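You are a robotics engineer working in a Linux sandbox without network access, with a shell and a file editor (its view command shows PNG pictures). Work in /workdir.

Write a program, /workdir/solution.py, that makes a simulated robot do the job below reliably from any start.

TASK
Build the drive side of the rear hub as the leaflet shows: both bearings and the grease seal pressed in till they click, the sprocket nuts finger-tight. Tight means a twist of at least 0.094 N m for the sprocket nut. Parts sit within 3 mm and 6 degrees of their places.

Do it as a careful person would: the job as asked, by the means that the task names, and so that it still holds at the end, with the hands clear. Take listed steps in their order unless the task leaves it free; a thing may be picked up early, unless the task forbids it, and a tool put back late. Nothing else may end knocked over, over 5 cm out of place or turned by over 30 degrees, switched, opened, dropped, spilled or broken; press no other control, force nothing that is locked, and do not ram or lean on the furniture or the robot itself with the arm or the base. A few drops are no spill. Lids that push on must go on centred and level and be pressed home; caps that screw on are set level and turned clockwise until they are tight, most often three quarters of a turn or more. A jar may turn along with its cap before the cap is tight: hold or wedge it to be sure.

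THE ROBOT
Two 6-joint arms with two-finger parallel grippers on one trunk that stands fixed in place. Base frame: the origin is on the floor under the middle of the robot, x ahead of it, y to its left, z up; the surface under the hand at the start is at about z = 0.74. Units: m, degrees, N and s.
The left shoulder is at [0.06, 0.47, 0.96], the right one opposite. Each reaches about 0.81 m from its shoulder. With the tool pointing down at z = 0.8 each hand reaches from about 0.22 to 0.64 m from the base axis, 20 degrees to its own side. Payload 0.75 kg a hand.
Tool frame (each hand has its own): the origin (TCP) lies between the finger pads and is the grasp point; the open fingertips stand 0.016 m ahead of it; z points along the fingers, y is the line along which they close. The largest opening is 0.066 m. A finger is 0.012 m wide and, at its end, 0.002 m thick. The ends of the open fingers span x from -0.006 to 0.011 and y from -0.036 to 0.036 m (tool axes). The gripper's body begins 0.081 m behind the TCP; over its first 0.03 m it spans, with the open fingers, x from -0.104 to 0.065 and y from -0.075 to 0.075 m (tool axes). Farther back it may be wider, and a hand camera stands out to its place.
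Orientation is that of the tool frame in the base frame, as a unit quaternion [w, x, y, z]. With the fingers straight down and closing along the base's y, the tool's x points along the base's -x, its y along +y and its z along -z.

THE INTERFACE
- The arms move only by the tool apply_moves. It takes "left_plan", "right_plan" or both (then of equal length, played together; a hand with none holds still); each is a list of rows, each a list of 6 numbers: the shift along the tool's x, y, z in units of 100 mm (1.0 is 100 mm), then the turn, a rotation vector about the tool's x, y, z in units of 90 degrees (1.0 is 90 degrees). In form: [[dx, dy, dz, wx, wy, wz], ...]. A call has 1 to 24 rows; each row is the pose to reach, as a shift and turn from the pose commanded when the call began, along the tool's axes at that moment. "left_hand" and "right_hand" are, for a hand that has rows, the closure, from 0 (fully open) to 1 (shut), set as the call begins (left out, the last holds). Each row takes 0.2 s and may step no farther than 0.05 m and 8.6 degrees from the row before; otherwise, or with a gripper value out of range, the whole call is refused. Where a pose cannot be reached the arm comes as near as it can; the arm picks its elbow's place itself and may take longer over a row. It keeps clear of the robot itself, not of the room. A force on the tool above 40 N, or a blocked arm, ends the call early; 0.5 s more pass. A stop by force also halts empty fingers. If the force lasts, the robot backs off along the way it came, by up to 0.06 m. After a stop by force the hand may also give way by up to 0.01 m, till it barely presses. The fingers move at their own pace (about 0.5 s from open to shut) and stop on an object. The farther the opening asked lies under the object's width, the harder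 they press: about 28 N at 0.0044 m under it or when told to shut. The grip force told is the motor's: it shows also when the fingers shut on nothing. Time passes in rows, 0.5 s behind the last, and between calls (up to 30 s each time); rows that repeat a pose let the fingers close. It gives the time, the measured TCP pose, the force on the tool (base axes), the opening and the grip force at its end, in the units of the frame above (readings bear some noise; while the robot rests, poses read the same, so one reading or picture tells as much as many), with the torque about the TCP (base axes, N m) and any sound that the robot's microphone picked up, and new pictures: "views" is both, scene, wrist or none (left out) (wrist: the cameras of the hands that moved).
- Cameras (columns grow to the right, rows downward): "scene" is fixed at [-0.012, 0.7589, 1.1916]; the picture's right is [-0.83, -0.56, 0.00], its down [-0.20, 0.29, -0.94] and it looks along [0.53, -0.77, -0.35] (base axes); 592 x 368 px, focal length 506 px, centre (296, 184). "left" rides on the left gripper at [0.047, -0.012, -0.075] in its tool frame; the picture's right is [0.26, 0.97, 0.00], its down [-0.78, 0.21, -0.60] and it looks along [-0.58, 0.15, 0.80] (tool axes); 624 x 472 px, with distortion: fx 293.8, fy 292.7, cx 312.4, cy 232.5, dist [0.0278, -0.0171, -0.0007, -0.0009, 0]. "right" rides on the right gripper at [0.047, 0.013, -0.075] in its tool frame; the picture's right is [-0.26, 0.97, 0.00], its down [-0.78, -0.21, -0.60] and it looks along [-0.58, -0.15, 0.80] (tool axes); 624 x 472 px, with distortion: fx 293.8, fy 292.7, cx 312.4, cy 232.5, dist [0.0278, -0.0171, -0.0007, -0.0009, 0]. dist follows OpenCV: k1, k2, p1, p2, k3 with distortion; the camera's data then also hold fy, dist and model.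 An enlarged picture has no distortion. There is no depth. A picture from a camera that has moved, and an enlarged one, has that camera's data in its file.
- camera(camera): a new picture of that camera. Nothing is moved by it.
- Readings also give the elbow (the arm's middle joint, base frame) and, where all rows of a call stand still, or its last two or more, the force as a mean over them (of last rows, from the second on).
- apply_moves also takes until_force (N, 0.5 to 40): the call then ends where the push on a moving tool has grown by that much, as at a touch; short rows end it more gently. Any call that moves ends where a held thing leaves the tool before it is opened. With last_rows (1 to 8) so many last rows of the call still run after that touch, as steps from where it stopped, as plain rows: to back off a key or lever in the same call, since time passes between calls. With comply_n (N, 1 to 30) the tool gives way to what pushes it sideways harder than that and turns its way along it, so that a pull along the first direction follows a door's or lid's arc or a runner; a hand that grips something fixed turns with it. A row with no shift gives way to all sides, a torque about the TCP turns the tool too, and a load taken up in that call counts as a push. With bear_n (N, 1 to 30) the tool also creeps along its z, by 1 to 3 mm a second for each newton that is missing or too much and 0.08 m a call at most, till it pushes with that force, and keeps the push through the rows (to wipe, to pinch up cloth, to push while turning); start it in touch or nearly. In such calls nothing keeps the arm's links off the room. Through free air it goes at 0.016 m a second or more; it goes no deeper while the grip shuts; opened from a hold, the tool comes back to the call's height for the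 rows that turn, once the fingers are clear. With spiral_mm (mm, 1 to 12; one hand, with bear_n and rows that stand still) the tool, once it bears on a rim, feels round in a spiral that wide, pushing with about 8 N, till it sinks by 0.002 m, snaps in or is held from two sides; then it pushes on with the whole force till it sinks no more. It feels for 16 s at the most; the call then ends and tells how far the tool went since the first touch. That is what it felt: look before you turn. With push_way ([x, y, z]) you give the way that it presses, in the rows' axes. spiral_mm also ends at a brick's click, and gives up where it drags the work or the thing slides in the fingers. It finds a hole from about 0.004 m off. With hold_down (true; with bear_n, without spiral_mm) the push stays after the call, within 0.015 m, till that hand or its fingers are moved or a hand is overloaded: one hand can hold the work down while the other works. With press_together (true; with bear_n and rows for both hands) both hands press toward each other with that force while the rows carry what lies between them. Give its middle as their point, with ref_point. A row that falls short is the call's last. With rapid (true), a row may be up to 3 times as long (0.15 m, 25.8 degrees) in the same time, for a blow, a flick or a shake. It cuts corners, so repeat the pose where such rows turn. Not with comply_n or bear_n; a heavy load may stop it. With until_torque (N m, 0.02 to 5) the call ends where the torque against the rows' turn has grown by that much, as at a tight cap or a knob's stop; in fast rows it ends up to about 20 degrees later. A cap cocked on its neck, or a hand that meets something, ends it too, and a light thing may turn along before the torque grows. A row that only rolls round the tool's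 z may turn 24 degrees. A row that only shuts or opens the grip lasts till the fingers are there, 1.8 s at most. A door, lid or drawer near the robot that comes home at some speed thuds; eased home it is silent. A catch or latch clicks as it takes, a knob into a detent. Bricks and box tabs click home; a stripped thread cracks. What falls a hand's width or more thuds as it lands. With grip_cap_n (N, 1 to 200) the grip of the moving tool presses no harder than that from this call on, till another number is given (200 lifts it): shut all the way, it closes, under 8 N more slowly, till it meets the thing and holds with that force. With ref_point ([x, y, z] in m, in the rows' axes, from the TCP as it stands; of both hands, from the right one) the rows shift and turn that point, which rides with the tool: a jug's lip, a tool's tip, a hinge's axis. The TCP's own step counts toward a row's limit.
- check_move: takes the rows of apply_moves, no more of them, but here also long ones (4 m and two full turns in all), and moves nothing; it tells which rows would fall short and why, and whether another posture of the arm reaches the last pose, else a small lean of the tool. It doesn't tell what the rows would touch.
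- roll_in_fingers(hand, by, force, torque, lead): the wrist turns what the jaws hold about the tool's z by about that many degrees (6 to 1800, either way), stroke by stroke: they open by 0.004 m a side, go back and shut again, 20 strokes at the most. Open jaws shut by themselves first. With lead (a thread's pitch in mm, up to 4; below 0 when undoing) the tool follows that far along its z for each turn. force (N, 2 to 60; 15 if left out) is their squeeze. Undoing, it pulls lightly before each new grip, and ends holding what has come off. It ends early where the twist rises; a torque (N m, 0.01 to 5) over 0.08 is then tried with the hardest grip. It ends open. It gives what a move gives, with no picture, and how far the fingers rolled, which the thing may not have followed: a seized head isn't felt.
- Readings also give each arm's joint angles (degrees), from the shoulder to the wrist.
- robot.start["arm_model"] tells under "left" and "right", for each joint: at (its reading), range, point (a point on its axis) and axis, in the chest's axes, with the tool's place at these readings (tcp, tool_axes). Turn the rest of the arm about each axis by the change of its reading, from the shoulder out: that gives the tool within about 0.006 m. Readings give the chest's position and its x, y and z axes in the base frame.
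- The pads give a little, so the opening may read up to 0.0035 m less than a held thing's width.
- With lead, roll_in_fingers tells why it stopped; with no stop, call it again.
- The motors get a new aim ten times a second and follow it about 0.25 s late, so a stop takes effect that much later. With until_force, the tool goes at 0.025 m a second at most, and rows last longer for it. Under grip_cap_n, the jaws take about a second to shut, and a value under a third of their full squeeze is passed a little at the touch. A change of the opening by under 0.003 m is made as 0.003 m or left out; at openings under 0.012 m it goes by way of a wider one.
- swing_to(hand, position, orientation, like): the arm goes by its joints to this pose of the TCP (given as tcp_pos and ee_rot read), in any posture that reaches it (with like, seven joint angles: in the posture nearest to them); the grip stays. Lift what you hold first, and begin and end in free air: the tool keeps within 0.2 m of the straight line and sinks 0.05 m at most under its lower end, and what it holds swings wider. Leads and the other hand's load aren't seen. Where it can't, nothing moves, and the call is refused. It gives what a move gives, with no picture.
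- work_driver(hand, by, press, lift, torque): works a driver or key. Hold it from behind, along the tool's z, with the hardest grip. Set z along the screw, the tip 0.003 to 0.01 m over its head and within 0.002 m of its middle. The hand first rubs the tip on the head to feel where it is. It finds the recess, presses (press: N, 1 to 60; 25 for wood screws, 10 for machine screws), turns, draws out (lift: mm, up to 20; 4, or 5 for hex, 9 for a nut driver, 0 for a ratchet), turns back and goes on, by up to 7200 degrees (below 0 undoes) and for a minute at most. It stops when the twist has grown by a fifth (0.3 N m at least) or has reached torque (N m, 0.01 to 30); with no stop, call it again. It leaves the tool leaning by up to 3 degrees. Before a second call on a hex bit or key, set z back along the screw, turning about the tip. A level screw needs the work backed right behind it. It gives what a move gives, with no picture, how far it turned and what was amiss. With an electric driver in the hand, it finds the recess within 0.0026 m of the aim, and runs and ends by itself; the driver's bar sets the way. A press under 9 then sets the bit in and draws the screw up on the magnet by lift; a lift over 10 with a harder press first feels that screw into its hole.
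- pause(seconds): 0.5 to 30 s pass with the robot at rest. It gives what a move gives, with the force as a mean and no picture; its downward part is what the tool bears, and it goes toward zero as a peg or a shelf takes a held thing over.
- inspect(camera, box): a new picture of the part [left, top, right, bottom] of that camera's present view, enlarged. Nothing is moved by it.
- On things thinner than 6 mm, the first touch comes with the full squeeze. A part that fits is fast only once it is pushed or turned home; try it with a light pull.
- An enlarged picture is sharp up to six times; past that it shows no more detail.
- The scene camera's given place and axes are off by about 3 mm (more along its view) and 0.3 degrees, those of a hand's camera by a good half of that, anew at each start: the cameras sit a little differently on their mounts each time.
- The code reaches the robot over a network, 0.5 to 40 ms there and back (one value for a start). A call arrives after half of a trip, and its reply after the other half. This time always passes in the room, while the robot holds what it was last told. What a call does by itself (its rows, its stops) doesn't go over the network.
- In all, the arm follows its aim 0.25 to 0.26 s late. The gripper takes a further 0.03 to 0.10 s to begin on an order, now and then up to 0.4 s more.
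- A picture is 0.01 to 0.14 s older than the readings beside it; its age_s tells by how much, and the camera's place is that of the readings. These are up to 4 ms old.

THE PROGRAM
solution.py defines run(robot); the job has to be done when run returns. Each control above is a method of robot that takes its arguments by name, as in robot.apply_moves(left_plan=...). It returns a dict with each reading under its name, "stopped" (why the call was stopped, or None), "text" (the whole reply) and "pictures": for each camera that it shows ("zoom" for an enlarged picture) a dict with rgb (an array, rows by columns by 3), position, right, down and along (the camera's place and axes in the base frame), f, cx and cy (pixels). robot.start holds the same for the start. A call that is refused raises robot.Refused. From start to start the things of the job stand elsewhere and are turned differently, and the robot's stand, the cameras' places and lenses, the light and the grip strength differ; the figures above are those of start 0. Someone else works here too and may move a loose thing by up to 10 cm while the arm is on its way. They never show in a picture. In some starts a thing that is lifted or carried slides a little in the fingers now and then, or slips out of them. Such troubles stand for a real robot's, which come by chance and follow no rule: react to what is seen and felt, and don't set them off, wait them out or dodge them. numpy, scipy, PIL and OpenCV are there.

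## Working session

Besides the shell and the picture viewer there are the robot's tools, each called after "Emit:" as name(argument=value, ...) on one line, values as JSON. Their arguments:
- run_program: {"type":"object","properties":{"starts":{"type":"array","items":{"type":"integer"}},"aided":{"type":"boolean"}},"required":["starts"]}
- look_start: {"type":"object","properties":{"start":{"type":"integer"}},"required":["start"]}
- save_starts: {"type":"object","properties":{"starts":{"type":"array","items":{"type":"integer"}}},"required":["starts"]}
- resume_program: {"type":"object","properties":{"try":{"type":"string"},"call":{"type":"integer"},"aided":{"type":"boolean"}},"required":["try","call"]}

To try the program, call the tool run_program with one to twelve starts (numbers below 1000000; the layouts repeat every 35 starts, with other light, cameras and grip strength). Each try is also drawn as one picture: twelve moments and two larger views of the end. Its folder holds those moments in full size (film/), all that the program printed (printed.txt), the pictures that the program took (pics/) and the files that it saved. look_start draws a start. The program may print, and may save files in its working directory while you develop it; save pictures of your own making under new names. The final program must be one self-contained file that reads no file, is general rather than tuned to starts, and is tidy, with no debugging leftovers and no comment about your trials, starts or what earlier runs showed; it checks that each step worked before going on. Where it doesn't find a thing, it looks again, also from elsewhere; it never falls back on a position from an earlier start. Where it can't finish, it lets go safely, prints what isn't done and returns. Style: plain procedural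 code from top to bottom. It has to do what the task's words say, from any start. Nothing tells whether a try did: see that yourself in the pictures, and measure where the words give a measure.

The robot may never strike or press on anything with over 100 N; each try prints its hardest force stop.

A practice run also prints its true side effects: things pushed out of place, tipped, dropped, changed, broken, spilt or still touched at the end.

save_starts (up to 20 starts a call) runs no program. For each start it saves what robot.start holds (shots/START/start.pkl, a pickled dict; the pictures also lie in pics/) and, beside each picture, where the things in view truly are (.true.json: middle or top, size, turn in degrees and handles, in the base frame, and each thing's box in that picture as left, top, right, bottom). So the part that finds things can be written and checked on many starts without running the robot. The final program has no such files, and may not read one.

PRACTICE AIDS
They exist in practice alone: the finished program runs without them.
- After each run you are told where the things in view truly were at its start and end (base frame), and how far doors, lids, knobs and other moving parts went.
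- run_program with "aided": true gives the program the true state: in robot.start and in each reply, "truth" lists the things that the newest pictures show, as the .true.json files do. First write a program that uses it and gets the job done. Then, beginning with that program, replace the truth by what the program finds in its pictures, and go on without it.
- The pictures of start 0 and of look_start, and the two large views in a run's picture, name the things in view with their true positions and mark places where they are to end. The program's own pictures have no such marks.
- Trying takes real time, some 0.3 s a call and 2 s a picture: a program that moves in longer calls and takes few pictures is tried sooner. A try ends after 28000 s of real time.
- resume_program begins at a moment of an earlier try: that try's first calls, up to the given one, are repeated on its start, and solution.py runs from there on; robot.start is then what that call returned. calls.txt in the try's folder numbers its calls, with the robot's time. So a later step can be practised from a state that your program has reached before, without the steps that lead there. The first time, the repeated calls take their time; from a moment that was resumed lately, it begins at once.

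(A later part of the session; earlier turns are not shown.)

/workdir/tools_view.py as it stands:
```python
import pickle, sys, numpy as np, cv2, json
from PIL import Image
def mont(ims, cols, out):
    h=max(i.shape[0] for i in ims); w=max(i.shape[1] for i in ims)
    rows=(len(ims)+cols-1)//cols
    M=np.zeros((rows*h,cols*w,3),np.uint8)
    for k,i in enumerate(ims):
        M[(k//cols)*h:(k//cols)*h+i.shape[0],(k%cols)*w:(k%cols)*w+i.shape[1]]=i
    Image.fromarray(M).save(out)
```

View /workdir/pics/m_scene.png

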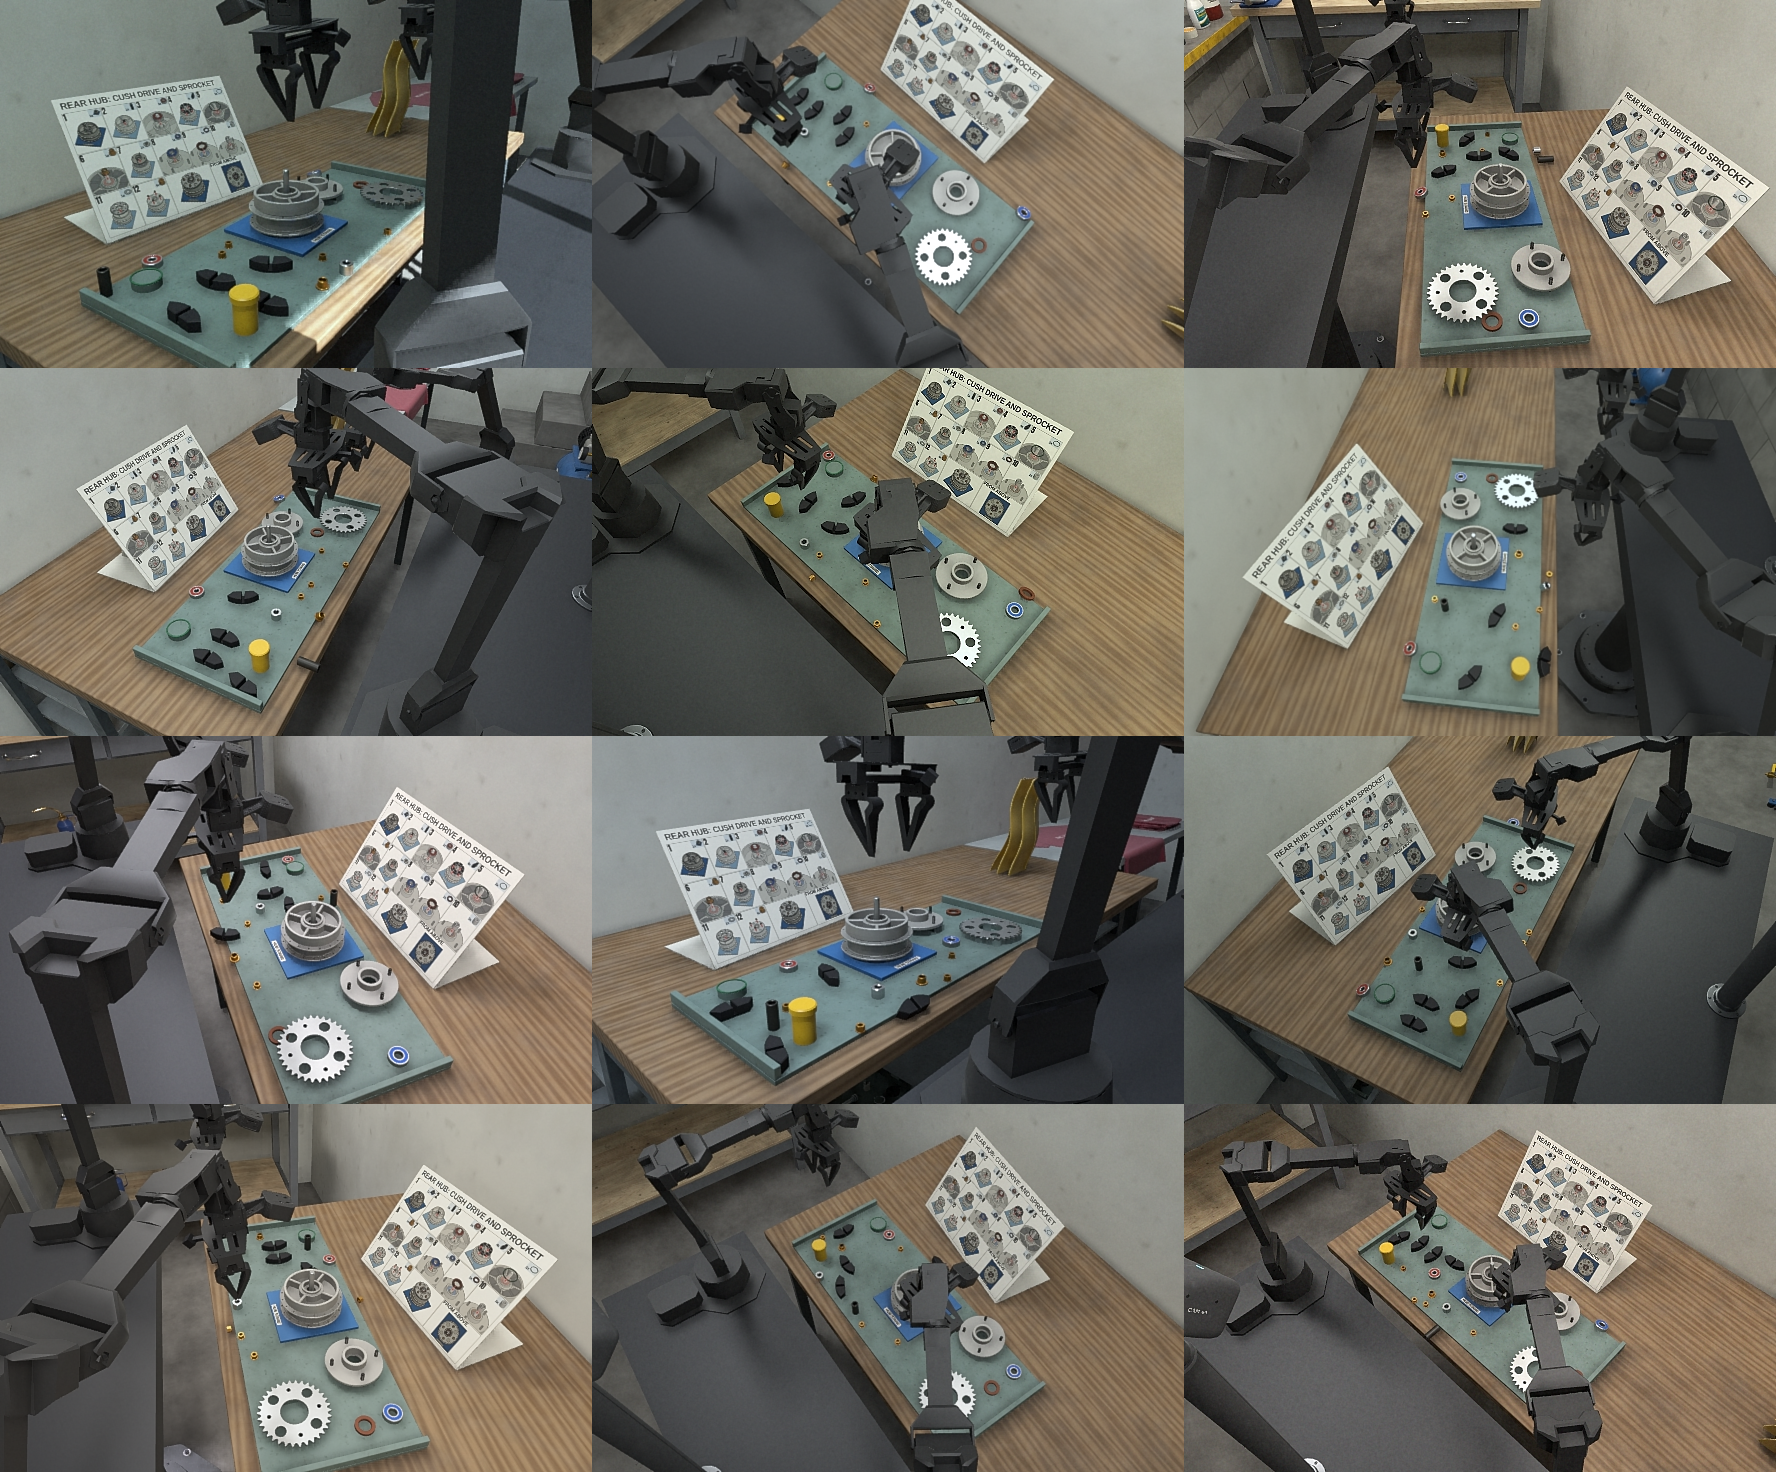

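```bash
cd /workdir; python3 - <<'EOF'
from tools_view import *
for i in range(20):
    T={}
    for c in ['scene','left','right']:
        for t in json.load(open(f'shots/{i}/pics/000_{c}.true.json'))['things']:
            T[(t['name'],tuple(t['centre']))]=t
    ca=[t for t in T.values() if t['name']=='sprocket carrier'][0]['centre']
    print('---',i,'carrier',ca, 'n',len(T), 'yaws',[(t['name'],t['yaw']) for t in T.values() if t['name'] in('sprocket carrier','rear sprocket','sealing ring')])
    print('   '+'; '.join(f"{t['name'].split()[-1] if 'bearing' not in t['name'] else t['name'][0]+'b'} {t['centre'][0]-ca[0]+0.575:.3f},{t['centre'][1]-ca[1]-0.185:.3f},{t['centre'][2]:.3f}" + (f" T{t['tilt']}" if t['tilt'] else '') for t in T.values()))
EOF
```

```text
--- 0 carrier [0.575, -0.185, 0.769] n 16 yaws [('sealing ring', -90.0), ('sprocket carrier', -90.0), ('rear sprocket', -90.0)]
   tube 0.630,0.356,0.772; ring 0.600,0.300,0.765; rubber 0.460,0.147,0.759; rubber 0.473,0.337,0.759; rubber 0.503,0.240,0.759; rubber 0.393,0.245,0.759; sleeve 0.356,0.146,0.756; carrier 0.575,-0.185,0.769; collar 0.346,0.085,0.759; sprocket 0.423,-0.270,0.762; hb 0.643,0.251,0.755; cb 0.657,-0.305,0.753 T22; seal 0.517,-0.301,0.753; nut 0.404,0.067,0.754; nut 0.351,-0.093,0.754; nut 0.561,0.160,0.754
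--- 1 carrier [0.525, -0.085, 0.769] n 16 yaws [('sealing ring', -90.0), ('sprocket carrier', -90.0), ('rear sprocket', -90.0)]
   tube 0.406,0.071,0.772; ring 0.600,0.300,0.765; rubber 0.495,0.150,0.759; rubber 0.539,0.202,0.759; rubber 0.495,0.274,0.759; rubber 0.495,0.336,0.759; sleeve 0.323,0.219,0.750 T106; carrier 0.575,-0.185,0.769; collar 0.427,0.244,0.759; sprocket 0.423,-0.270,0.762; hb 0.656,0.207,0.753 T24; cb 0.654,-0.354,0.754 T25; seal 0.509,-0.320,0.753; nut 0.392,0.366,0.754; nut 0.403,-0.095,0.754; nut 0.566,0.135,0.754
--- 2 carrier [0.59, -0.124, 0.769] n 16 yaws [('sealing ring', -90.0), ('sprocket carrier', -79.0), ('rear sprocket', -90.0)]
   tube 0.676,0.230,0.750 T90; ring 0.585,0.339,0.765; rubber 0.569,0.257,0.759; rubber 0.480,0.251,0.759; rubber 0.449,0.347,0.759; rubber 0.376,0.186,0.759; sleeve 0.373,0.279,0.756; carrier 0.575,-0.185,0.769; collar 0.657,0.274,0.752 T90; sprocket 0.408,-0.231,0.762; hb 0.314,0.103,0.751 T19; cb 0.530,-0.301,0.755; seal 0.460,-0.298,0.753; nut 0.518,0.379,0.754; nut 0.493,0.285,0.754; nut 0.395,0.071,0.754
--- 3 carrier [0.578, -0.065, 0.769] n 16 yaws [('sealing ring', -90.0), ('sprocket carrier', 91.0), ('rear sprocket', -90.0)]
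   tube 0.299,0.234,0.750 T90; ring 0.597,0.280,0.765; rubber 0.520,0.131,0.759; rubber 0.393,0.342,0.759; rubber 0.492,0.254,0.759; rubber 0.492,0.316,0.759; sleeve 0.329,0.101,0.752 T36; carrier 0.575,-0.185,0.769; collar 0.421,0.147,0.759; sprocket 0.420,-0.290,0.762; hb 0.636,0.161,0.755; cb 0.661,-0.329,0.751 T16; seal 0.469,-0.204,0.753; nut 0.340,-0.097,0.754; nut 0.422,-0.127,0.754; nut 0.397,0.063,0.754
--- 4 carrier [0.525, -0.185, 0.769] n 16 yaws [('sealing ring', -90.0), ('sprocket carrier', -90.0), ('rear sprocket', -90.0)]
   ring 0.600,0.300,0.765; rubber 0.460,0.143,0.759; rubber 0.559,0.177,0.759; rubber 0.467,0.261,0.759; rubber 0.484,0.355,0.759; sleeve 0.658,0.196,0.752 T34; carrier 0.575,-0.185,0.769; collar 0.373,0.163,0.759; sprocket 0.423,-0.270,0.762; hb 0.624,0.351,0.755; cb 0.594,-0.330,0.755; seal 0.653,-0.325,0.752 T25; nut 0.379,0.113,0.754; nut 0.324,0.080,0.746 T90; nut 0.348,-0.122,0.754; nut 0.406,-0.025,0.754
--- 5 carrier [0.644, -0.193, 0.769] n 16 yaws [('sealing ring', -90.0), ('sprocket carrier', 29.0), ('rear sprocket', -90.0)]
   tube 0.569,0.162,0.772; ring 0.581,0.308,0.765; rubber 0.435,0.170,0.759; rubber 0.401,-0.111,0.759; rubber 0.482,0.333,0.759; rubber 0.312,0.276,0.756 T26; sleeve 0.386,-0.026,0.756; carrier 0.575,-0.185,0.769; collar 0.310,0.071,0.754 T30; sprocket 0.404,-0.262,0.762; hb 0.637,0.278,0.753 T25; cb 0.591,-0.307,0.755; seal 0.488,-0.317,0.753; nut 0.601,0.139,0.754; nut 0.384,0.194,0.754; nut 0.324,0.141,0.754
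--- 6 carrier [0.542, -0.168, 0.769] n 16 yaws [('sealing ring', -90.0), ('sprocket carrier', 92.0), ('rear sprocket', -90.0)]
   tube 0.622,0.101,0.772; ring 0.583,0.283,0.765; rubber 0.324,0.082,0.759; rubber 0.478,0.195,0.759; rubber 0.499,0.307,0.759; rubber 0.507,0.123,0.759; sleeve 0.326,0.003,0.756; carrier 0.575,-0.185,0.769; collar 0.433,0.144,0.759; sprocket 0.406,-0.287,0.762; hb 0.579,0.330,0.755; cb 0.547,-0.357,0.755; seal 0.352,-0.231,0.753; nut 0.351,0.218,0.754; nut 0.601,0.134,0.754; nut 0.387,0.104,0.754
--- 7 carrier [0.625, -0.035, 0.769] n 16 yaws [('sealing ring', -90.0), ('sprocket carrier', -90.0), ('rear sprocket', -90.0)]
   tube 0.450,0.315,0.772; ring 0.600,0.300,0.765; rubber 0.515,0.143,0.759; rubber 0.329,0.118,0.755 T29; rubber 0.537,0.337,0.759; rubber 0.379,0.361,0.759; sleeve 0.378,0.035,0.756; carrier 0.575,-0.185,0.769; collar 0.402,0.128,0.759; sprocket 0.423,-0.270,0.762; hb 0.609,0.170,0.755; cb 0.450,-0.154,0.755; seal 0.568,-0.324,0.753; nut 0.406,-0.097,0.754; nut 0.346,0.225,0.754; nut 0.482,0.267,0.754
--- 8 carrier [0.545, -0.21, 0.769] n 16 yaws [('sealing ring', -90.0), ('sprocket carrier', 162.0), ('rear sprocket', -90.0)]
   tube 0.542,0.218,0.772; ring 0.580,0.325,0.765; rubber 0.445,0.159,0.759; rubber 0.387,0.246,0.759; rubber 0.475,0.299,0.759; rubber 0.475,0.361,0.759; sleeve 0.626,0.238,0.756; carrier 0.575,-0.185,0.769; collar 0.607,0.138,0.759; sprocket 0.403,-0.245,0.762; hb 0.637,0.338,0.753 T24; cb 0.537,-0.388,0.746; seal 0.409,-0.143,0.753; nut 0.327,0.031,0.754; nut 0.333,0.168,0.754; nut 0.325,-0.009,0.754
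--- 9 carrier [0.575, -0.085, 0.769] n 16 yaws [('sealing ring', -90.0), ('sprocket carrier', -90.0), ('rear sprocket', -90.0)]
   tube 0.589,0.249,0.772; ring 0.600,0.300,0.765; rubber 0.566,0.139,0.759; rubber 0.495,0.212,0.759; rubber 0.495,0.274,0.759; rubber 0.316,0.283,0.754 T90; sleeve 0.463,0.336,0.756; carrier 0.575,-0.185,0.769; collar 0.357,0.057,0.759; sprocket 0.423,-0.270,0.762; hb 0.633,0.177,0.755; cb 0.610,-0.315,0.755; seal 0.549,-0.325,0.753; nut 0.665,0.012,0.746 T90; nut 0.371,-0.108,0.754; nut 0.327,-0.009,0.746 T90
--- 10 carrier [0.555, -0.041, 0.769] n 16 yaws [('sealing ring', -90.0), ('sprocket carrier', -50.0), ('rear sprocket', -90.0)]
   tube 0.341,0.083,0.772; ring 0.570,0.306,0.765; rubber 0.347,0.174,0.759; rubber 0.404,0.230,0.759; rubber 0.632,0.070,0.754 T26; rubber 0.465,0.342,0.759; sleeve 0.430,0.298,0.756; carrier 0.575,-0.185,0.769; collar 0.317,0.240,0.759; sprocket 0.393,-0.264,0.762; hb 0.575,0.253,0.755; cb 0.580,-0.309,0.755; seal 0.505,-0.309,0.753; nut 0.401,0.364,0.754; nut 0.574,0.190,0.754; nut 0.332,0.037,0.754
--- 11 carrier [0.549, -0.092, 0.769] n 16 yaws [('sealing ring', -90.0), ('sprocket carrier', -92.0), ('rear sprocket', -90.0)]
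   tube 0.287,0.024,0.750 T90; ring 0.576,0.307,0.765; rubber 0.493,0.150,0.759; rubber 0.471,0.219,0.759; rubber 0.471,0.281,0.759; rubber 0.441,0.347,0.759; sleeve 0.371,0.118,0.756; carrier 0.575,-0.185,0.769; collar 0.366,0.049,0.759; sprocket 0.399,-0.263,0.762; hb 0.426,0.166,0.755; cb 0.631,-0.298,0.753 T24; seal 0.459,-0.344,0.753; nut 0.374,0.249,0.754; nut 0.335,0.104,0.754; nut 0.365,-0.060,0.754
--- 12 carrier [0.575, -0.185, 0.769] n 16 yaws [('sealing ring', -90.0), ('sprocket carrier', -90.0), ('rear sprocket', -90.0)]
   tube 0.307,0.104,0.750 T90; ring 0.600,0.300,0.765; rubber 0.399,-0.126,0.759; rubber 0.596,0.136,0.759; rubber 0.495,0.274,0.759; rubber 0.495,0.336,0.759; sleeve 0.468,-0.128,0.756; carrier 0.575,-0.185,0.769; collar 0.359,0.216,0.759; sprocket 0.423,-0.270,0.762; hb 0.643,0.233,0.755; cb 0.659,-0.293,0.752 T20; seal 0.509,-0.345,0.753; nut 0.552,0.112,0.754; nut 0.329,0.056,0.746 T90; nut 0.341,-0.080,0.754
--- 13 carrier [0.525, 0.015, 0.769] n 16 yaws [('sealing ring', -90.0), ('sprocket carrier', -90.0), ('rear sprocket', -90.0)]
   tube 0.428,0.174,0.772; ring 0.600,0.300,0.765; rubber 0.326,0.160,0.756 T16; rubber 0.602,0.199,0.759; rubber 0.519,0.222,0.759; rubber 0.560,0.360,0.759; sleeve 0.334,-0.076,0.753 T46; carrier 0.575,-0.185,0.769; collar 0.458,0.345,0.759; sprocket 0.423,-0.270,0.762; hb 0.634,0.359,0.755; cb 0.556,-0.291,0.755; seal 0.524,-0.437,0.744; nut 0.473,0.160,0.754; nut 0.427,0.244,0.754; nut 0.580,0.133,0.754
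--- 14 carrier [0.575, -0.135, 0.769] n 16 yaws [('sealing ring', -90.0), ('sprocket carrier', -90.0), ('rear sprocket', -90.0)]
   tube 0.616,0.118,0.772; ring 0.600,0.300,0.765; rubber 0.495,0.150,0.759; rubber 0.495,0.212,0.759; rubber 0.464,0.323,0.759; rubber 0.343,0.159,0.759; sleeve 0.441,-0.134,0.756; carrier 0.575,-0.185,0.769; collar 0.426,0.177,0.759; sprocket 0.423,-0.270,0.762; hb 0.609,0.247,0.755; cb 0.489,-0.432,0.746; seal 0.530,-0.287,0.753; nut 0.348,-0.125,0.754; nut 0.393,0.125,0.754; nut 0.350,0.074,0.754
--- 15 carrier [0.575, -0.135, 0.769] n 16 yaws [('sealing ring', -90.0), ('sprocket carrier', -90.0), ('rear sprocket', -90.0)]
   tube 0.639,0.157,0.772; ring 0.600,0.300,0.765; rubber 0.332,0.212,0.756 T32; rubber 0.553,0.219,0.759; rubber 0.495,0.274,0.759; rubber 0.495,0.336,0.759; sleeve 0.331,-0.104,0.752 T31; carrier 0.575,-0.185,0.769; collar 0.485,0.142,0.759; sprocket 0.423,-0.270,0.762; hb 0.337,0.130,0.754 T31; cb 0.440,-0.150,0.755; seal 0.589,-0.325,0.753; nut 0.341,-0.033,0.754; nut 0.434,0.246,0.754; nut 0.390,0.255,0.754
--- 16 carrier [0.525, -0.185, 0.769] n 16 yaws [('sealing ring', -90.0), ('sprocket carrier', -90.0), ('rear sprocket', -90.0)]
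   tube 0.610,0.135,0.772; ring 0.600,0.300,0.765; rubber 0.386,-0.005,0.759; rubber 0.367,0.200,0.759; rubber 0.470,0.303,0.759; rubber 0.435,0.353,0.759; sleeve 0.387,-0.085,0.756; carrier 0.575,-0.185,0.769; collar 0.535,0.365,0.759; sprocket 0.423,-0.270,0.762; hb 0.503,0.126,0.755; cb 0.648,-0.316,0.755; seal 0.359,-0.330,0.753; nut 0.377,0.139,0.754; nut 0.552,0.108,0.754; nut 0.463,-0.119,0.754
--- 17 carrier [0.625, -0.135, 0.769] n 16 yaws [('sealing ring', -90.0), ('sprocket carrier', -90.0), ('rear sprocket', -90.0)]
   tube 0.681,0.361,0.750 T90; ring 0.600,0.300,0.765; rubber 0.495,0.150,0.759; rubber 0.495,0.212,0.759; rubber 0.404,0.227,0.759; rubber 0.495,0.336,0.759; sleeve 0.431,0.155,0.756; carrier 0.575,-0.185,0.769; collar 0.672,0.218,0.752 T90; sprocket 0.423,-0.270,0.762; hb 0.334,0.151,0.753 T25; cb 0.609,-0.301,0.755; seal 0.465,-0.420,0.744; nut 0.621,0.177,0.754; nut 0.576,0.151,0.754; nut 0.354,0.039,0.754
--- 18 carrier [0.542, -0.27, 0.769] n 16 yaws [('sealing ring', -90.0), ('sprocket carrier', -91.0), ('rear sprocket', -90.0)]
   tube 0.349,0.087,0.772; ring 0.583,0.335,0.765; rubber 0.478,0.185,0.759; rubber 0.443,0.239,0.759; rubber 0.478,0.309,0.759; rubber 0.475,0.399,0.759; sleeve 0.383,0.137,0.756; carrier 0.575,-0.185,0.769; collar 0.305,0.255,0.752 T90; sprocket 0.406,-0.235,0.762; hb 0.613,0.288,0.755; cb 0.622,-0.377,0.746; seal 0.357,-0.289,0.753; nut 0.330,0.142,0.754; nut 0.339,0.020,0.754; nut 0.350,0.051,0.754
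--- 19 carrier [0.575, -0.235, 0.769] n 16 yaws [('sealing ring', -90.0), ('sprocket carrier', -90.0), ('rear sprocket', -90.0)]
   tube 0.648,0.166,0.772; ring 0.600,0.300,0.765; rubber 0.589,0.246,0.759; rubber 0.529,0.177,0.759; rubber 0.461,0.158,0.759; rubber 0.461,0.281,0.759; sleeve 0.460,0.358,0.756; carrier 0.575,-0.185,0.769; collar 0.319,0.031,0.752 T90; sprocket 0.423,-0.270,0.762; hb 0.341,0.148,0.755; cb 0.621,-0.346,0.755; seal 0.473,-0.139,0.753; nut 0.422,0.218,0.754; nut 0.602,0.150,0.754; nut 0.386,0.040,0.754
```

```bash
mkdir -p /workdir/dev; cd /workdir; cat > dev/explib.py <<'EOF'
import numpy as np, pickle, time, os
from scipy.spatial.transform import Rotation as Rot
from PIL import Image
np.set_printoptions(precision=4, suppress=True, linewidth=200)
class G: pass
g=G(); g.log=[]; g.n=0
def init(robot):
    g.robot=robot; g.last=robot.start; g.log=[]
def pose(hand,r=None):
    r=r or g.last
    q=r[hand+'_ee_rot']; T=np.eye(4); T[:3,:3]=Rot.from_quat([q[1],q[2],q[3],q[0]]).as_matrix(); T[:3,3]=r[hand+'_tcp_pos']; return T
def down(yaw=0,pitch=0,roll=0):
    return Rot.from_euler('z',yaw,degrees=True).as_matrix()@Rot.from_euler('y',pitch,degrees=True).as_matrix()@Rot.from_euler('x',roll,degrees=True).as_matrix()@np.diag([-1.,1,-1])
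def mk(p,R):
    T=np.eye(4); T[:3,:3]=R; T[:3,3]=p; return T
def call(name,**k):
    t=time.time()
    r=getattr(g.robot,name)(**k)
    if 'left_tcp_pos' in r: g.last=r
    g.log.append((name,k,{a:b for a,b in r.items() if a!='pictures'},time.time()-t))
    return r
def rel(hand,D,step=0.04,astep=8,hold=1,**k):
    d=D[:3,3]; w=Rot.from_matrix(D[:3,:3]).as_rotvec(degrees=True)
    n=int(max(1,np.ceil(np.linalg.norm(d)/step),np.ceil(np.linalg.norm(w)/astep)))
    if n+hold>24:
        m=int(np.ceil(n/(24-hold)))
        D1=mk(d/m,Rot.from_rotvec(w/m,degrees=True).as_matrix())
        rel(hand,D1,step,astep,0,**k)
        return rel(hand,np.linalg.inv(D1)@D,step,astep,hold,**k)
    rows=[list(map(float,np.r_[d*10,w/90]*min(1,(i+1)/n))) for i in range(n+hold)]
    k.setdefault('views','none')
    return call('apply_moves',**{hand+'_plan':rows},**k)
def goto(hand,T,**k):
    return rel(hand,np.linalg.inv(pose(hand))@T,**k)
def grip(hand,c,n=2,**k):
    k.setdefault('views','none')
    return call('apply_moves',**{hand+'_plan':[[0]*6]*n,hand+'_hand':c},**k)
def snap(cam,name,box=None):
    r=call('camera',camera=cam) if box is None else call('inspect',camera=cam,box=[int(b) for b in box])
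    p=r['pictures'][cam if box is None else 'zoom']
    Image.fromarray(p['rgb']).save(name+'.png')
    pickle.dump({'pic':{k:v for k,v in p.items() if k!='rgb'},'state':{a:b for a,b in g.last.items() if a!='pictures'},'truth':r.get('truth')},open(name+'.pkl','wb'))
    return p
def show(hand,tag=''):
    r=g.last; T=pose(hand)
    print(tag,hand,'t',r['time_s'],'p',T[:3,3],'z',T[:3,2],'F',r[hand+'_wrist_force'],'M',r[hand+'_wrist_torque'],'gap',r[hand+'_finger_gap'],r[hand+'_gripper_force'],'q',r[hand+'_joint angles'],'stop',r['stopped'])
def done():
    pickle.dump(g.log,open('log.pkl','wb'))
EOF
cat > solution.py <<'EOF'
import sys; sys.path.insert(0,'/workdir/dev')
from explib import *
def run(robot):
    init(robot)
    print(os.getcwd(), os.cpu_count())
    t=time.time()
    goto('right',mk([0.35,-0.3,1.0],down(0)))
    r=goto('left',mk([0.56,0.10,1.02],down(0,-20)))
    print(r['text']); print(r.keys())
    show('left')
    snap('left','leaf_a')
    r=goto('left',mk([0.62,0.05,0.98],down(0,-10)))
    show('left')
    snap('left','leaf_b')
    r=goto('left',mk([0.55,0.05,0.95],down(0,-0)))
    show('left')
    snap('left','leaf_c')
    r=grip('left',1.0)
    print(r['text'])
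    snap('left','leaf_d')
    print([(l[0],round(l[3],2)) for l in g.log])
    done()
EOF
```

```text
(no output)
```

Emit:
run_program(starts=[0], aided=true)

```text
start 0: the program ran to its end; ended at 8 s after 9 calls; force stops 0; side effects: none; picture: runs/003_start0/film.png
truly, at the start (base frame, m): distance tube middle [0.63, 0.356, 0.772], turned -63.0 degrees; sealing ring middle [0.6, 0.3, 0.765], turned -90.0 degrees; cush rubber middle [0.46, 0.147, 0.759], turned 121.0 degrees; cush rubber middle [0.473, 0.337, 0.759], turned -98.0 degrees; cush rubber middle [0.503, 0.24, 0.759], turned 101.0 degrees; cush rubber middle [0.393, 0.245, 0.759], turned 92.0 degrees; flanged sleeve middle [0.356, 0.146, 0.756], turned -144.0 degrees; sprocket carrier middle [0.575, -0.185, 0.769], turned -90.0 degrees; axle collar middle [0.346, 0.085, 0.759], turned 138.0 degrees; rear sprocket middle [0.423, -0.27, 0.762], turned -90.0 degrees; hub bearing middle [0.643, 0.251, 0.755], turned 49.0 degrees; carrier bearing middle [0.657, -0.305, 0.753], turned -119.0 degrees; grease seal middle [0.517, -0.301, 0.753], turned 2.0 degrees; sprocket nut middle [0.404, 0.067, 0.754], turned -90.0 degrees; sprocket nut middle [0.351, -0.093, 0.754], turned -132.0 degrees; sprocket nut middle [0.561, 0.16, 0.754], turned -86.0 degrees
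truly, at the end (base frame, m): distance tube middle [0.63, 0.356, 0.772], turned -63.0 degrees; sealing ring middle [0.6, 0.3, 0.765], turned -90.0 degrees; cush rubber middle [0.46, 0.147, 0.759], turned 121.0 degrees; cush rubber middle [0.473, 0.337, 0.759], turned -98.0 degrees; cush rubber middle [0.503, 0.24, 0.759], turned 101.0 degrees; cush rubber middle [0.393, 0.245, 0.759], turned 92.0 degrees; flanged sleeve middle [0.356, 0.146, 0.756], turned -144.0 degrees; sprocket carrier middle [0.575, -0.185, 0.769], turned -90.0 degrees; axle collar middle [0.346, 0.085, 0.759], turned 138.0 degrees; rear sprocket middle [0.423, -0.27, 0.762], turned -90.0 degrees; hub bearing middle [0.643, 0.251, 0.755], turned 49.0 degrees; carrier bearing middle [0.657, -0.305, 0.753], turned -119.0 degrees; grease seal middle [0.517, -0.301, 0.753], turned 2.0 degrees; sprocket nut middle [0.404, 0.067, 0.754], turned -90.0 degrees; sprocket nut middle [0.351, -0.093, 0.754], turned -132.0 degrees; sprocket nut middle [0.561, 0.16, 0.754], turned -86.0 degrees
0.001, 1.0, 0.0]
right_wrist_force: [8.0, 4.4, -0.1]
right_wrist_torque: [-0.15, 0.11, -0.01]
right_finger_gap: 0.066
right_gripper_force: 0.1
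right_joint angles: [30.4, -2.6, 0.0, 105.4, 0.4, 77.9, 30.4]
right_elbow: [0.0991, -0.4469, 1.2621]
left joints allow a turn about the tool's z of: [210.0, -130.0]
chest position: [0.0002, 0.0001, 0.9601]
chest axes: [[1.0, 0.0, 0.0], [0.0, 1.0, 0.0], [0.0, 0.0, 1.0]]
dict_keys(['stopped', 'text', 'time_s', 'left_tcp_pos', 'left_ee_rot', 'left_wrist_force', 'left_wrist_torque', 'left_finger_gap', 'left_gripper_force', 'left_joint angles', 'left_elbow', 'left hand out of reach, approached as far as the arm can', 'right_tcp_pos', 'right_ee_rot', 'right_wrist_force', 'right_wrist_torque', 'right_finger_gap', 'right_gripper_force', 'right_joint angles', 'right_elbow', "left joints allow a turn about the tool's z of", 'chest position', 'chest axes', 'truth', 'pictures'])
 left t 4.3 p [0.5372 0.1123 1.0111] z [ 0.2792  0.0156 -0.9601] F [7.5, -5.3, -0.8] M [0.05, 0.25, 0.0] gap 0.066 0.1 q [40.6, 53.1, 0.0, 15.3, -11.2, 99.6, 37.4] stop None
 left t 5.2 p [0.5389 0.1112 1.0163] z [ 0.2965  0.0037 -0.955 ] F [6.6, -4.8, -1.2] M [-0.07, 0.07, -0.06] gap 0.066 0.1 q [40.6, 52.9, 0.0, 14.8, -11.3, 99.0, 37.4] stop None
 left t 6.2 p [0.5385 0.1116 1.0111] z [ 0.2852  0.0116 -0.9584] F [5.5, -4.2, -1.1] M [-0.07, -0.15, -0.03] gap 0.066 0.1 q [40.6, 52.7, 0.0, 16.2, -11.3, 98.6, 37.5] stop None
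time_s: 7.7
left_tcp_pos: [0.5361, 0.1128, 1.0232]
left_ee_rot: [0.15, -0.001, 0.989, 0.001]
left_wrist_force: [-4.2, 4.8, -0.7]
left_mean force: [-3.45, 3.26, -1.02]
left_wrist_torque: [-0.21, -0.14, -0.1]
left_finger_gap: 0.0
left_gripper_force: 20.3
left_joint angles: [40.6, 52.3, 0.0, 14.5, -11.3, 99.9, 37.4]
left_elbow: [0.268, 0.292, 1.096]
right_tcp_pos: [0.3491, -0.2989, 0.9964]
right_ee_rot: [-0.006, 0.001, 1.0, 0.0]
right_wrist_force: [5.2, 3.3, 0.4]
right_mean force: [6.12, 3.97, 0.83]
right_wrist_torque: [-0.11, 0.04, -0.03]
right_finger_gap: 0.066
right_gripper_force: 0.0
right_joint angles: [30.4, -2.7, 0.0, 105.5, 0.4, 77.9, 30.3]
right_elbow: [0.0991, -0.4469, 1.2621]
left joints allow a turn about the tool's z of: [210.0, -130.0]
chest position: [0.0002, 0.0001, 0.9601]
chest axes: [[1.0, 0.0, 0.0], [0.0, 1.0, 0.0], [0.0, 0.0, 1.0]]
[('apply_moves', 1.29), ('apply_moves', 1.61), ('camera', 0.73), ('apply_moves', 0.61), ('camera', 0.74), ('apply_moves', 0.52), ('camera', 0.61), ('apply_moves', 0.76), ('camera', 0.64)]
```

```bash
cd /workdir; head -c 1200 runs/003_start0/printed.txt; python3 - <<'EOF'
from tools_view import *
mont([np.array(Image.open(f'runs/003_start0/leaf_{k}.png')) for k in 'ad'],2,'pics/m.png')
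EOF
```

```text
/workdir/runs/003_start0 2
time_s: 4.3
left_tcp_pos: [0.5372, 0.1123, 1.0111]
left_ee_rot: [0.141, 0.001, 0.99, 0.008]
left_wrist_force: [7.5, -5.3, -0.8]
left_wrist_torque: [0.05, 0.25, 0.0]
left_finger_gap: 0.066
left_gripper_force: 0.1
left_joint angles: [40.6, 53.1, 0.0, 15.3, -11.2, 99.6, 37.4]
left_elbow: [0.269, 0.2911, 1.0919]
left hand out of reach, approached as far as the arm can: row 7 (row 7: the arm is stretched; short by 0.028 m and 2.0 degrees)
right_tcp_pos: [0.3493, -0.2988, 0.9964]
right_ee_rot: [-0.006, 0.001, 1.0, 0.0]
right_wrist_force: [8.0, 4.4, -0.1]
right_wrist_torque: [-0.15, 0.11, -0.01]
right_finger_gap: 0.066
right_gripper_force: 0.1
right_joint angles: [30.4, -2.6, 0.0, 105.4, 0.4, 77.9, 30.4]
right_elbow: [0.0991, -0.4469, 1.2621]
left joints allow a turn about the tool's z of: [210.0, -130.0]
chest position: [0.0002, 0.0001, 0.9601]
chest axes: [[1.0, 0.0, 0.0], [0.0, 1.0, 0.0], [0.0, 0.0, 1.0]]
dict_keys(['stopped', 'text', 'time_s', 'left_tcp_pos', 'left_ee_rot', 'left_wrist_force', 'left_wrist_torque', 'left_finger_gap', 'left_gripper_force', 'left_joint angles', 'left_elbow', 'left hand out of reach, approached as far as the arm can', 'right_tcp
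```

View /workdir/pics/m.png

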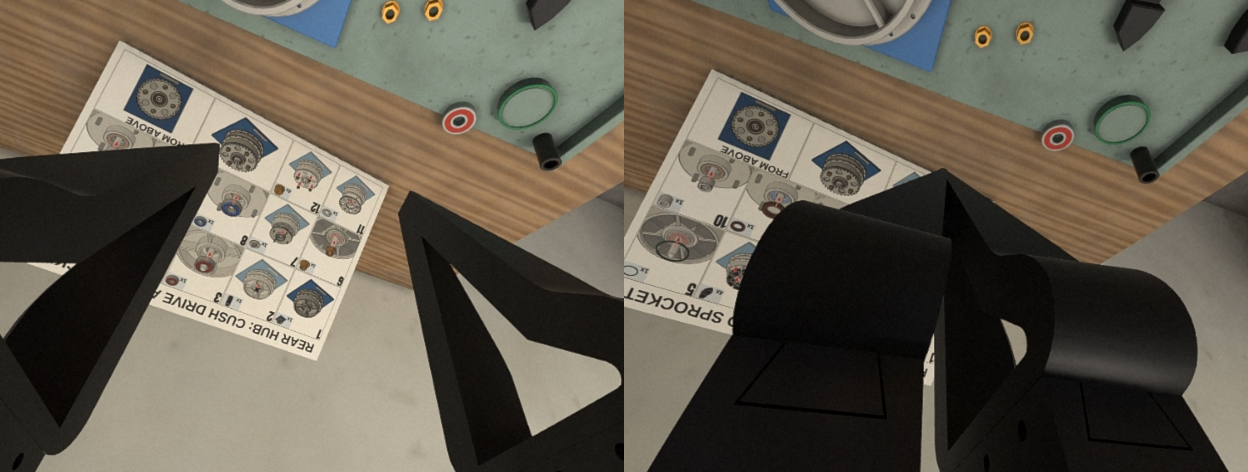

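```bash
cd /workdir; cat > solution.py <<'EOF'
import sys; sys.path.insert(0,'/workdir/dev')
from explib import *
def run(robot):
    init(robot)
    goto('left',mk([0.3,0.4,1.05],down(0)))
    goto('right',mk([0.3,-0.4,1.05],down(0)))
    # leaflet panels in scene camera
    for i,(u,v) in enumerate([(95,120),(140,112),(185,105),(108,165),(150,155),(195,148),(120,205),(165,195),(210,185)]):
        snap('scene',f'lf{i}',[u-35,v-25,u+45,v+25])
    goto('left',mk([0.50,0.12,0.98],down(-30,-10)))
    show('left')
    snap('left','hub_a')
    goto('left',mk([0.50,0.06,0.93],down(-30,0)))
    show('left')
    snap('left','hub_b')
    goto('left',mk([0.53,0.03,0.90],down(-40,0)))
    show('left')
    snap('left','hub_c')
    done()
EOF
```

```text
(no output)
```

Emit:
run_program(starts=[7])

```text
start 7: the program ran to its end; ended at 10 s after 17 calls; force stops 0; side effects: none; picture: runs/004_start7/film.png
truly, at the start (base frame, m): distance tube middle [0.5, 0.465, 0.772], turned -2.0 degrees; sealing ring middle [0.65, 0.45, 0.765], turned -90.0 degrees; cush rubber middle [0.565, 0.293, 0.759], turned -106.0 degrees; cush rubber middle [0.379, 0.268, 0.755], turned -3.0 degrees; cush rubber middle [0.587, 0.487, 0.759], turned -5.0 degrees; cush rubber middle [0.429, 0.511, 0.759], turned 68.0 degrees; flanged sleeve middle [0.428, 0.185, 0.756], turned 43.0 degrees; sprocket carrier middle [0.625, -0.035, 0.769], turned -90.0 degrees; axle collar middle [0.452, 0.278, 0.759], turned 133.0 degrees; rear sprocket middle [0.473, -0.12, 0.762], turned -90.0 degrees; hub bearing middle [0.659, 0.32, 0.755], turned -179.0 degrees; carrier bearing middle [0.5, -0.004, 0.755], turned 46.0 degrees; grease seal middle [0.618, -0.174, 0.753],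 turned -74.0 degrees; sprocket nut middle [0.456, 0.053, 0.754], turned -148.0 degrees; sprocket nut middle [0.396, 0.375, 0.754], turned 81.0 degrees; sprocket nut middle [0.532, 0.417, 0.754], turned 24.0 degrees
truly, at the end (base frame, m): distance tube middle [0.5, 0.465, 0.772], turned -2.0 degrees; sealing ring middle [0.65, 0.45, 0.765], turned -90.0 degrees; cush rubber middle [0.565, 0.293, 0.759], turned -106.0 degrees; cush rubber middle [0.379, 0.268, 0.755], turned -3.0 degrees; cush rubber middle [0.587, 0.487, 0.759], turned -5.0 degrees; cush rubber middle [0.429, 0.511, 0.759], turned 68.0 degrees; flanged sleeve middle [0.428, 0.185, 0.756], turned 43.0 degrees; sprocket carrier middle [0.625, -0.035, 0.769], turned -90.0 degrees; axle collar middle [0.452, 0.278, 0.759], turned 133.0 degrees; rear sprocket middle [0.473, -0.12, 0.762], turned -90.0 degrees; hub bearing middle [0.659, 0.32, 0.755], turned -179.0 degrees; carrier bearing middle [0.5, -0.004, 0.755], turned 46.0 degrees; grease seal middle [0.618, -0.174, 0.753], turned -74.0 degrees; sprocket nut middle [0.456, 0.053, 0.754], turned -148.0 degrees; sprocket nut middle [0.396, 0.375, 0.754], turned 81.0 degrees; sprocket nut middle [0.532, 0.417, 0.754], turned 24.0 degrees
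 left t 7.4 p [0.4983 0.1211 0.9804] z [ 0.1544 -0.0782 -0.9849] F [-12.7, 9.9, -3.5] M [-0.19, -0.14, -0.01] gap 0.066 0.0 q [39.3, 36.5, 0.0, 51.4, -2.2, 82.4, 9.6] stop None
 left t 8.7 p [0.4991 0.0805 0.9466] z [ 0.0562 -0.0217 -0.9982] F [-8.4, 7.0, -2.2] M [-0.09, -0.2, 0.02] gap 0.066 0.1 q [42.0, 57.8, 0.0, 17.5, -1.3, 101.5, 11.0] stop None
 left t 9.5 p [0.4996 0.0801 0.9482] z [ 0.061  -0.0271 -0.9978] F [-6.0, 6.7, -0.6] M [-0.02, -0.14, 0.0] gap 0.066 0.1 q [42.0, 57.9, 0.0, 17.0, -1.3, 101.6, 11.0] stop None
```

```bash
cd /workdir; python3 - <<'EOF'
from tools_view import *
mont([np.array(Image.open(f'runs/004_start7/lf{k}.png')) for k in range(9)],3,'pics/m.png')
mont([np.array(Image.open(f'runs/004_start7/hub_{k}.png')) for k in 'ab'],2,'pics/m2.png')
EOF
```

```text
(no output)
```

View /workdir/pics/m.png

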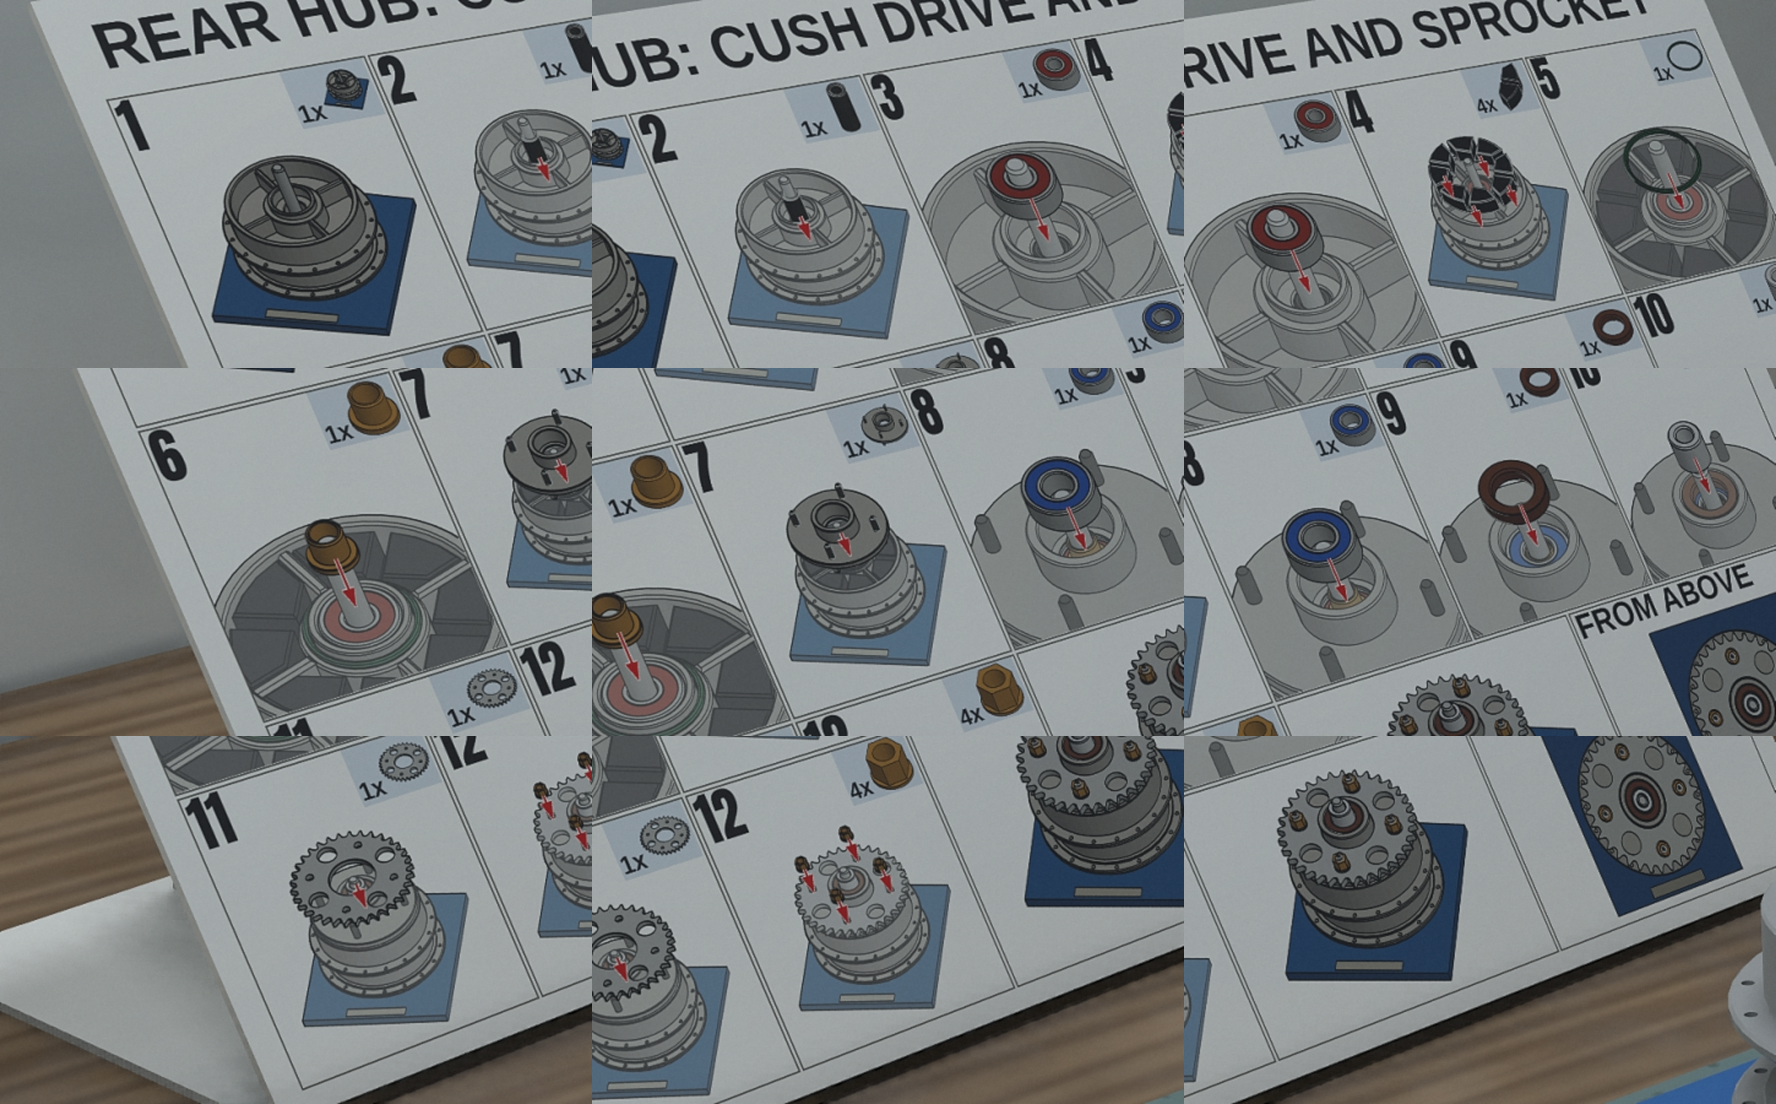

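View /workdir/pics/m2.png

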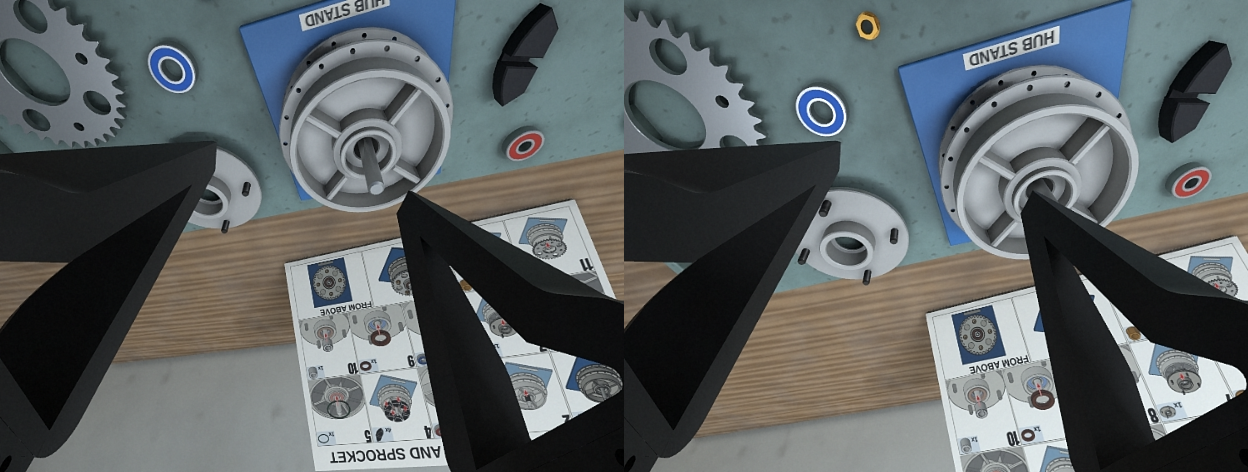

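```bash
cd /workdir; cat > dev/cam.py <<'EOF'
import numpy as np, cv2, pickle
from PIL import Image
np.set_printoptions(precision=4, suppress=True, linewidth=200)
def K(p): return np.array([[p['f'],0,p['cx']],[0,p.get('fy',p['f']),p['cy']],[0,0,1.]])
def Rc(p): return np.array([p['right'],p['down'],p['along']]).T
def ray(p,uv):
    uv=np.array(uv,float).reshape(-1,1,2)
    n=cv2.undistortPoints(uv,K(p),np.array(p.get('dist',np.zeros(5)),float)).reshape(-1,2)
    return np.c_[n,np.ones(len(n))]@Rc(p).T
def onz(p,uv,z):
    d=ray(p,uv); o=np.array(p['position']); return o+d*((z-o[2])/d[:,2])[:,None]
def proj(p,X):
    X=(np.array(X,float).reshape(-1,3)-p['position'])@Rc(p)
    return cv2.projectPoints(X,np.zeros(3),np.zeros(3),K(p),np.array(p.get('dist',np.zeros(5)),float))[0].reshape(-1,2)
def ortho(p,img,z,x0,x1,y0,y1,res):
    xs=np.arange(x1,x0,-res); ys=np.arange(y1,y0,-res)
    X,Y=np.meshgrid(xs,ys,indexing='ij')
    uv=proj(p,np.c_[X.ravel(),Y.ravel(),np.full(X.size,z)]).reshape(X.shape+(2,)).astype(np.float32)
    return cv2.remap(img,uv[...,0],uv[...,1],cv2.INTER_LINEAR)
EOF
python3 - <<'EOF'
import sys; sys.path.insert(0,'dev')
from cam import *
from tools_view import *
ims=[]
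for i in [0,1,2,3,5,7,9,13,16,17,18,19]:
    s=pickle.load(open(f'shots/{i}/start.pkl','rb')); p=s['pictures']['scene']
    o=ortho(p,p['rgb'],0.749,0.2,0.8,-0.55,0.65,0.002).copy()
    for x in np.arange(0.3,0.8,0.1): cv2.line(o,(0,int((0.8-x)/0.002)),(600,int((0.8-x)/0.002)),(255,255,0) if abs(x-0.5)<.01 else (128,128,0),1)
    for y in np.arange(-0.5,0.65,0.1): cv2.line(o,(int((0.65-y)/0.002),0),(int((0.65-y)/0.002),300),(255,255,0) if abs(y)<.01 else (128,128,0),1)
    for sy in (0.47,-0.47): cv2.circle(o,(int((0.65-sy)/0.002),int((0.8-0.06)/0.002)),300,(255,0,0),1)
    cv2.putText(o,str(i),(5,20),0,0.7,(255,255,255),2)
    ims.append(o)
mont(ims,3,'pics/m.png')
EOF
```

```text
(no output)
```

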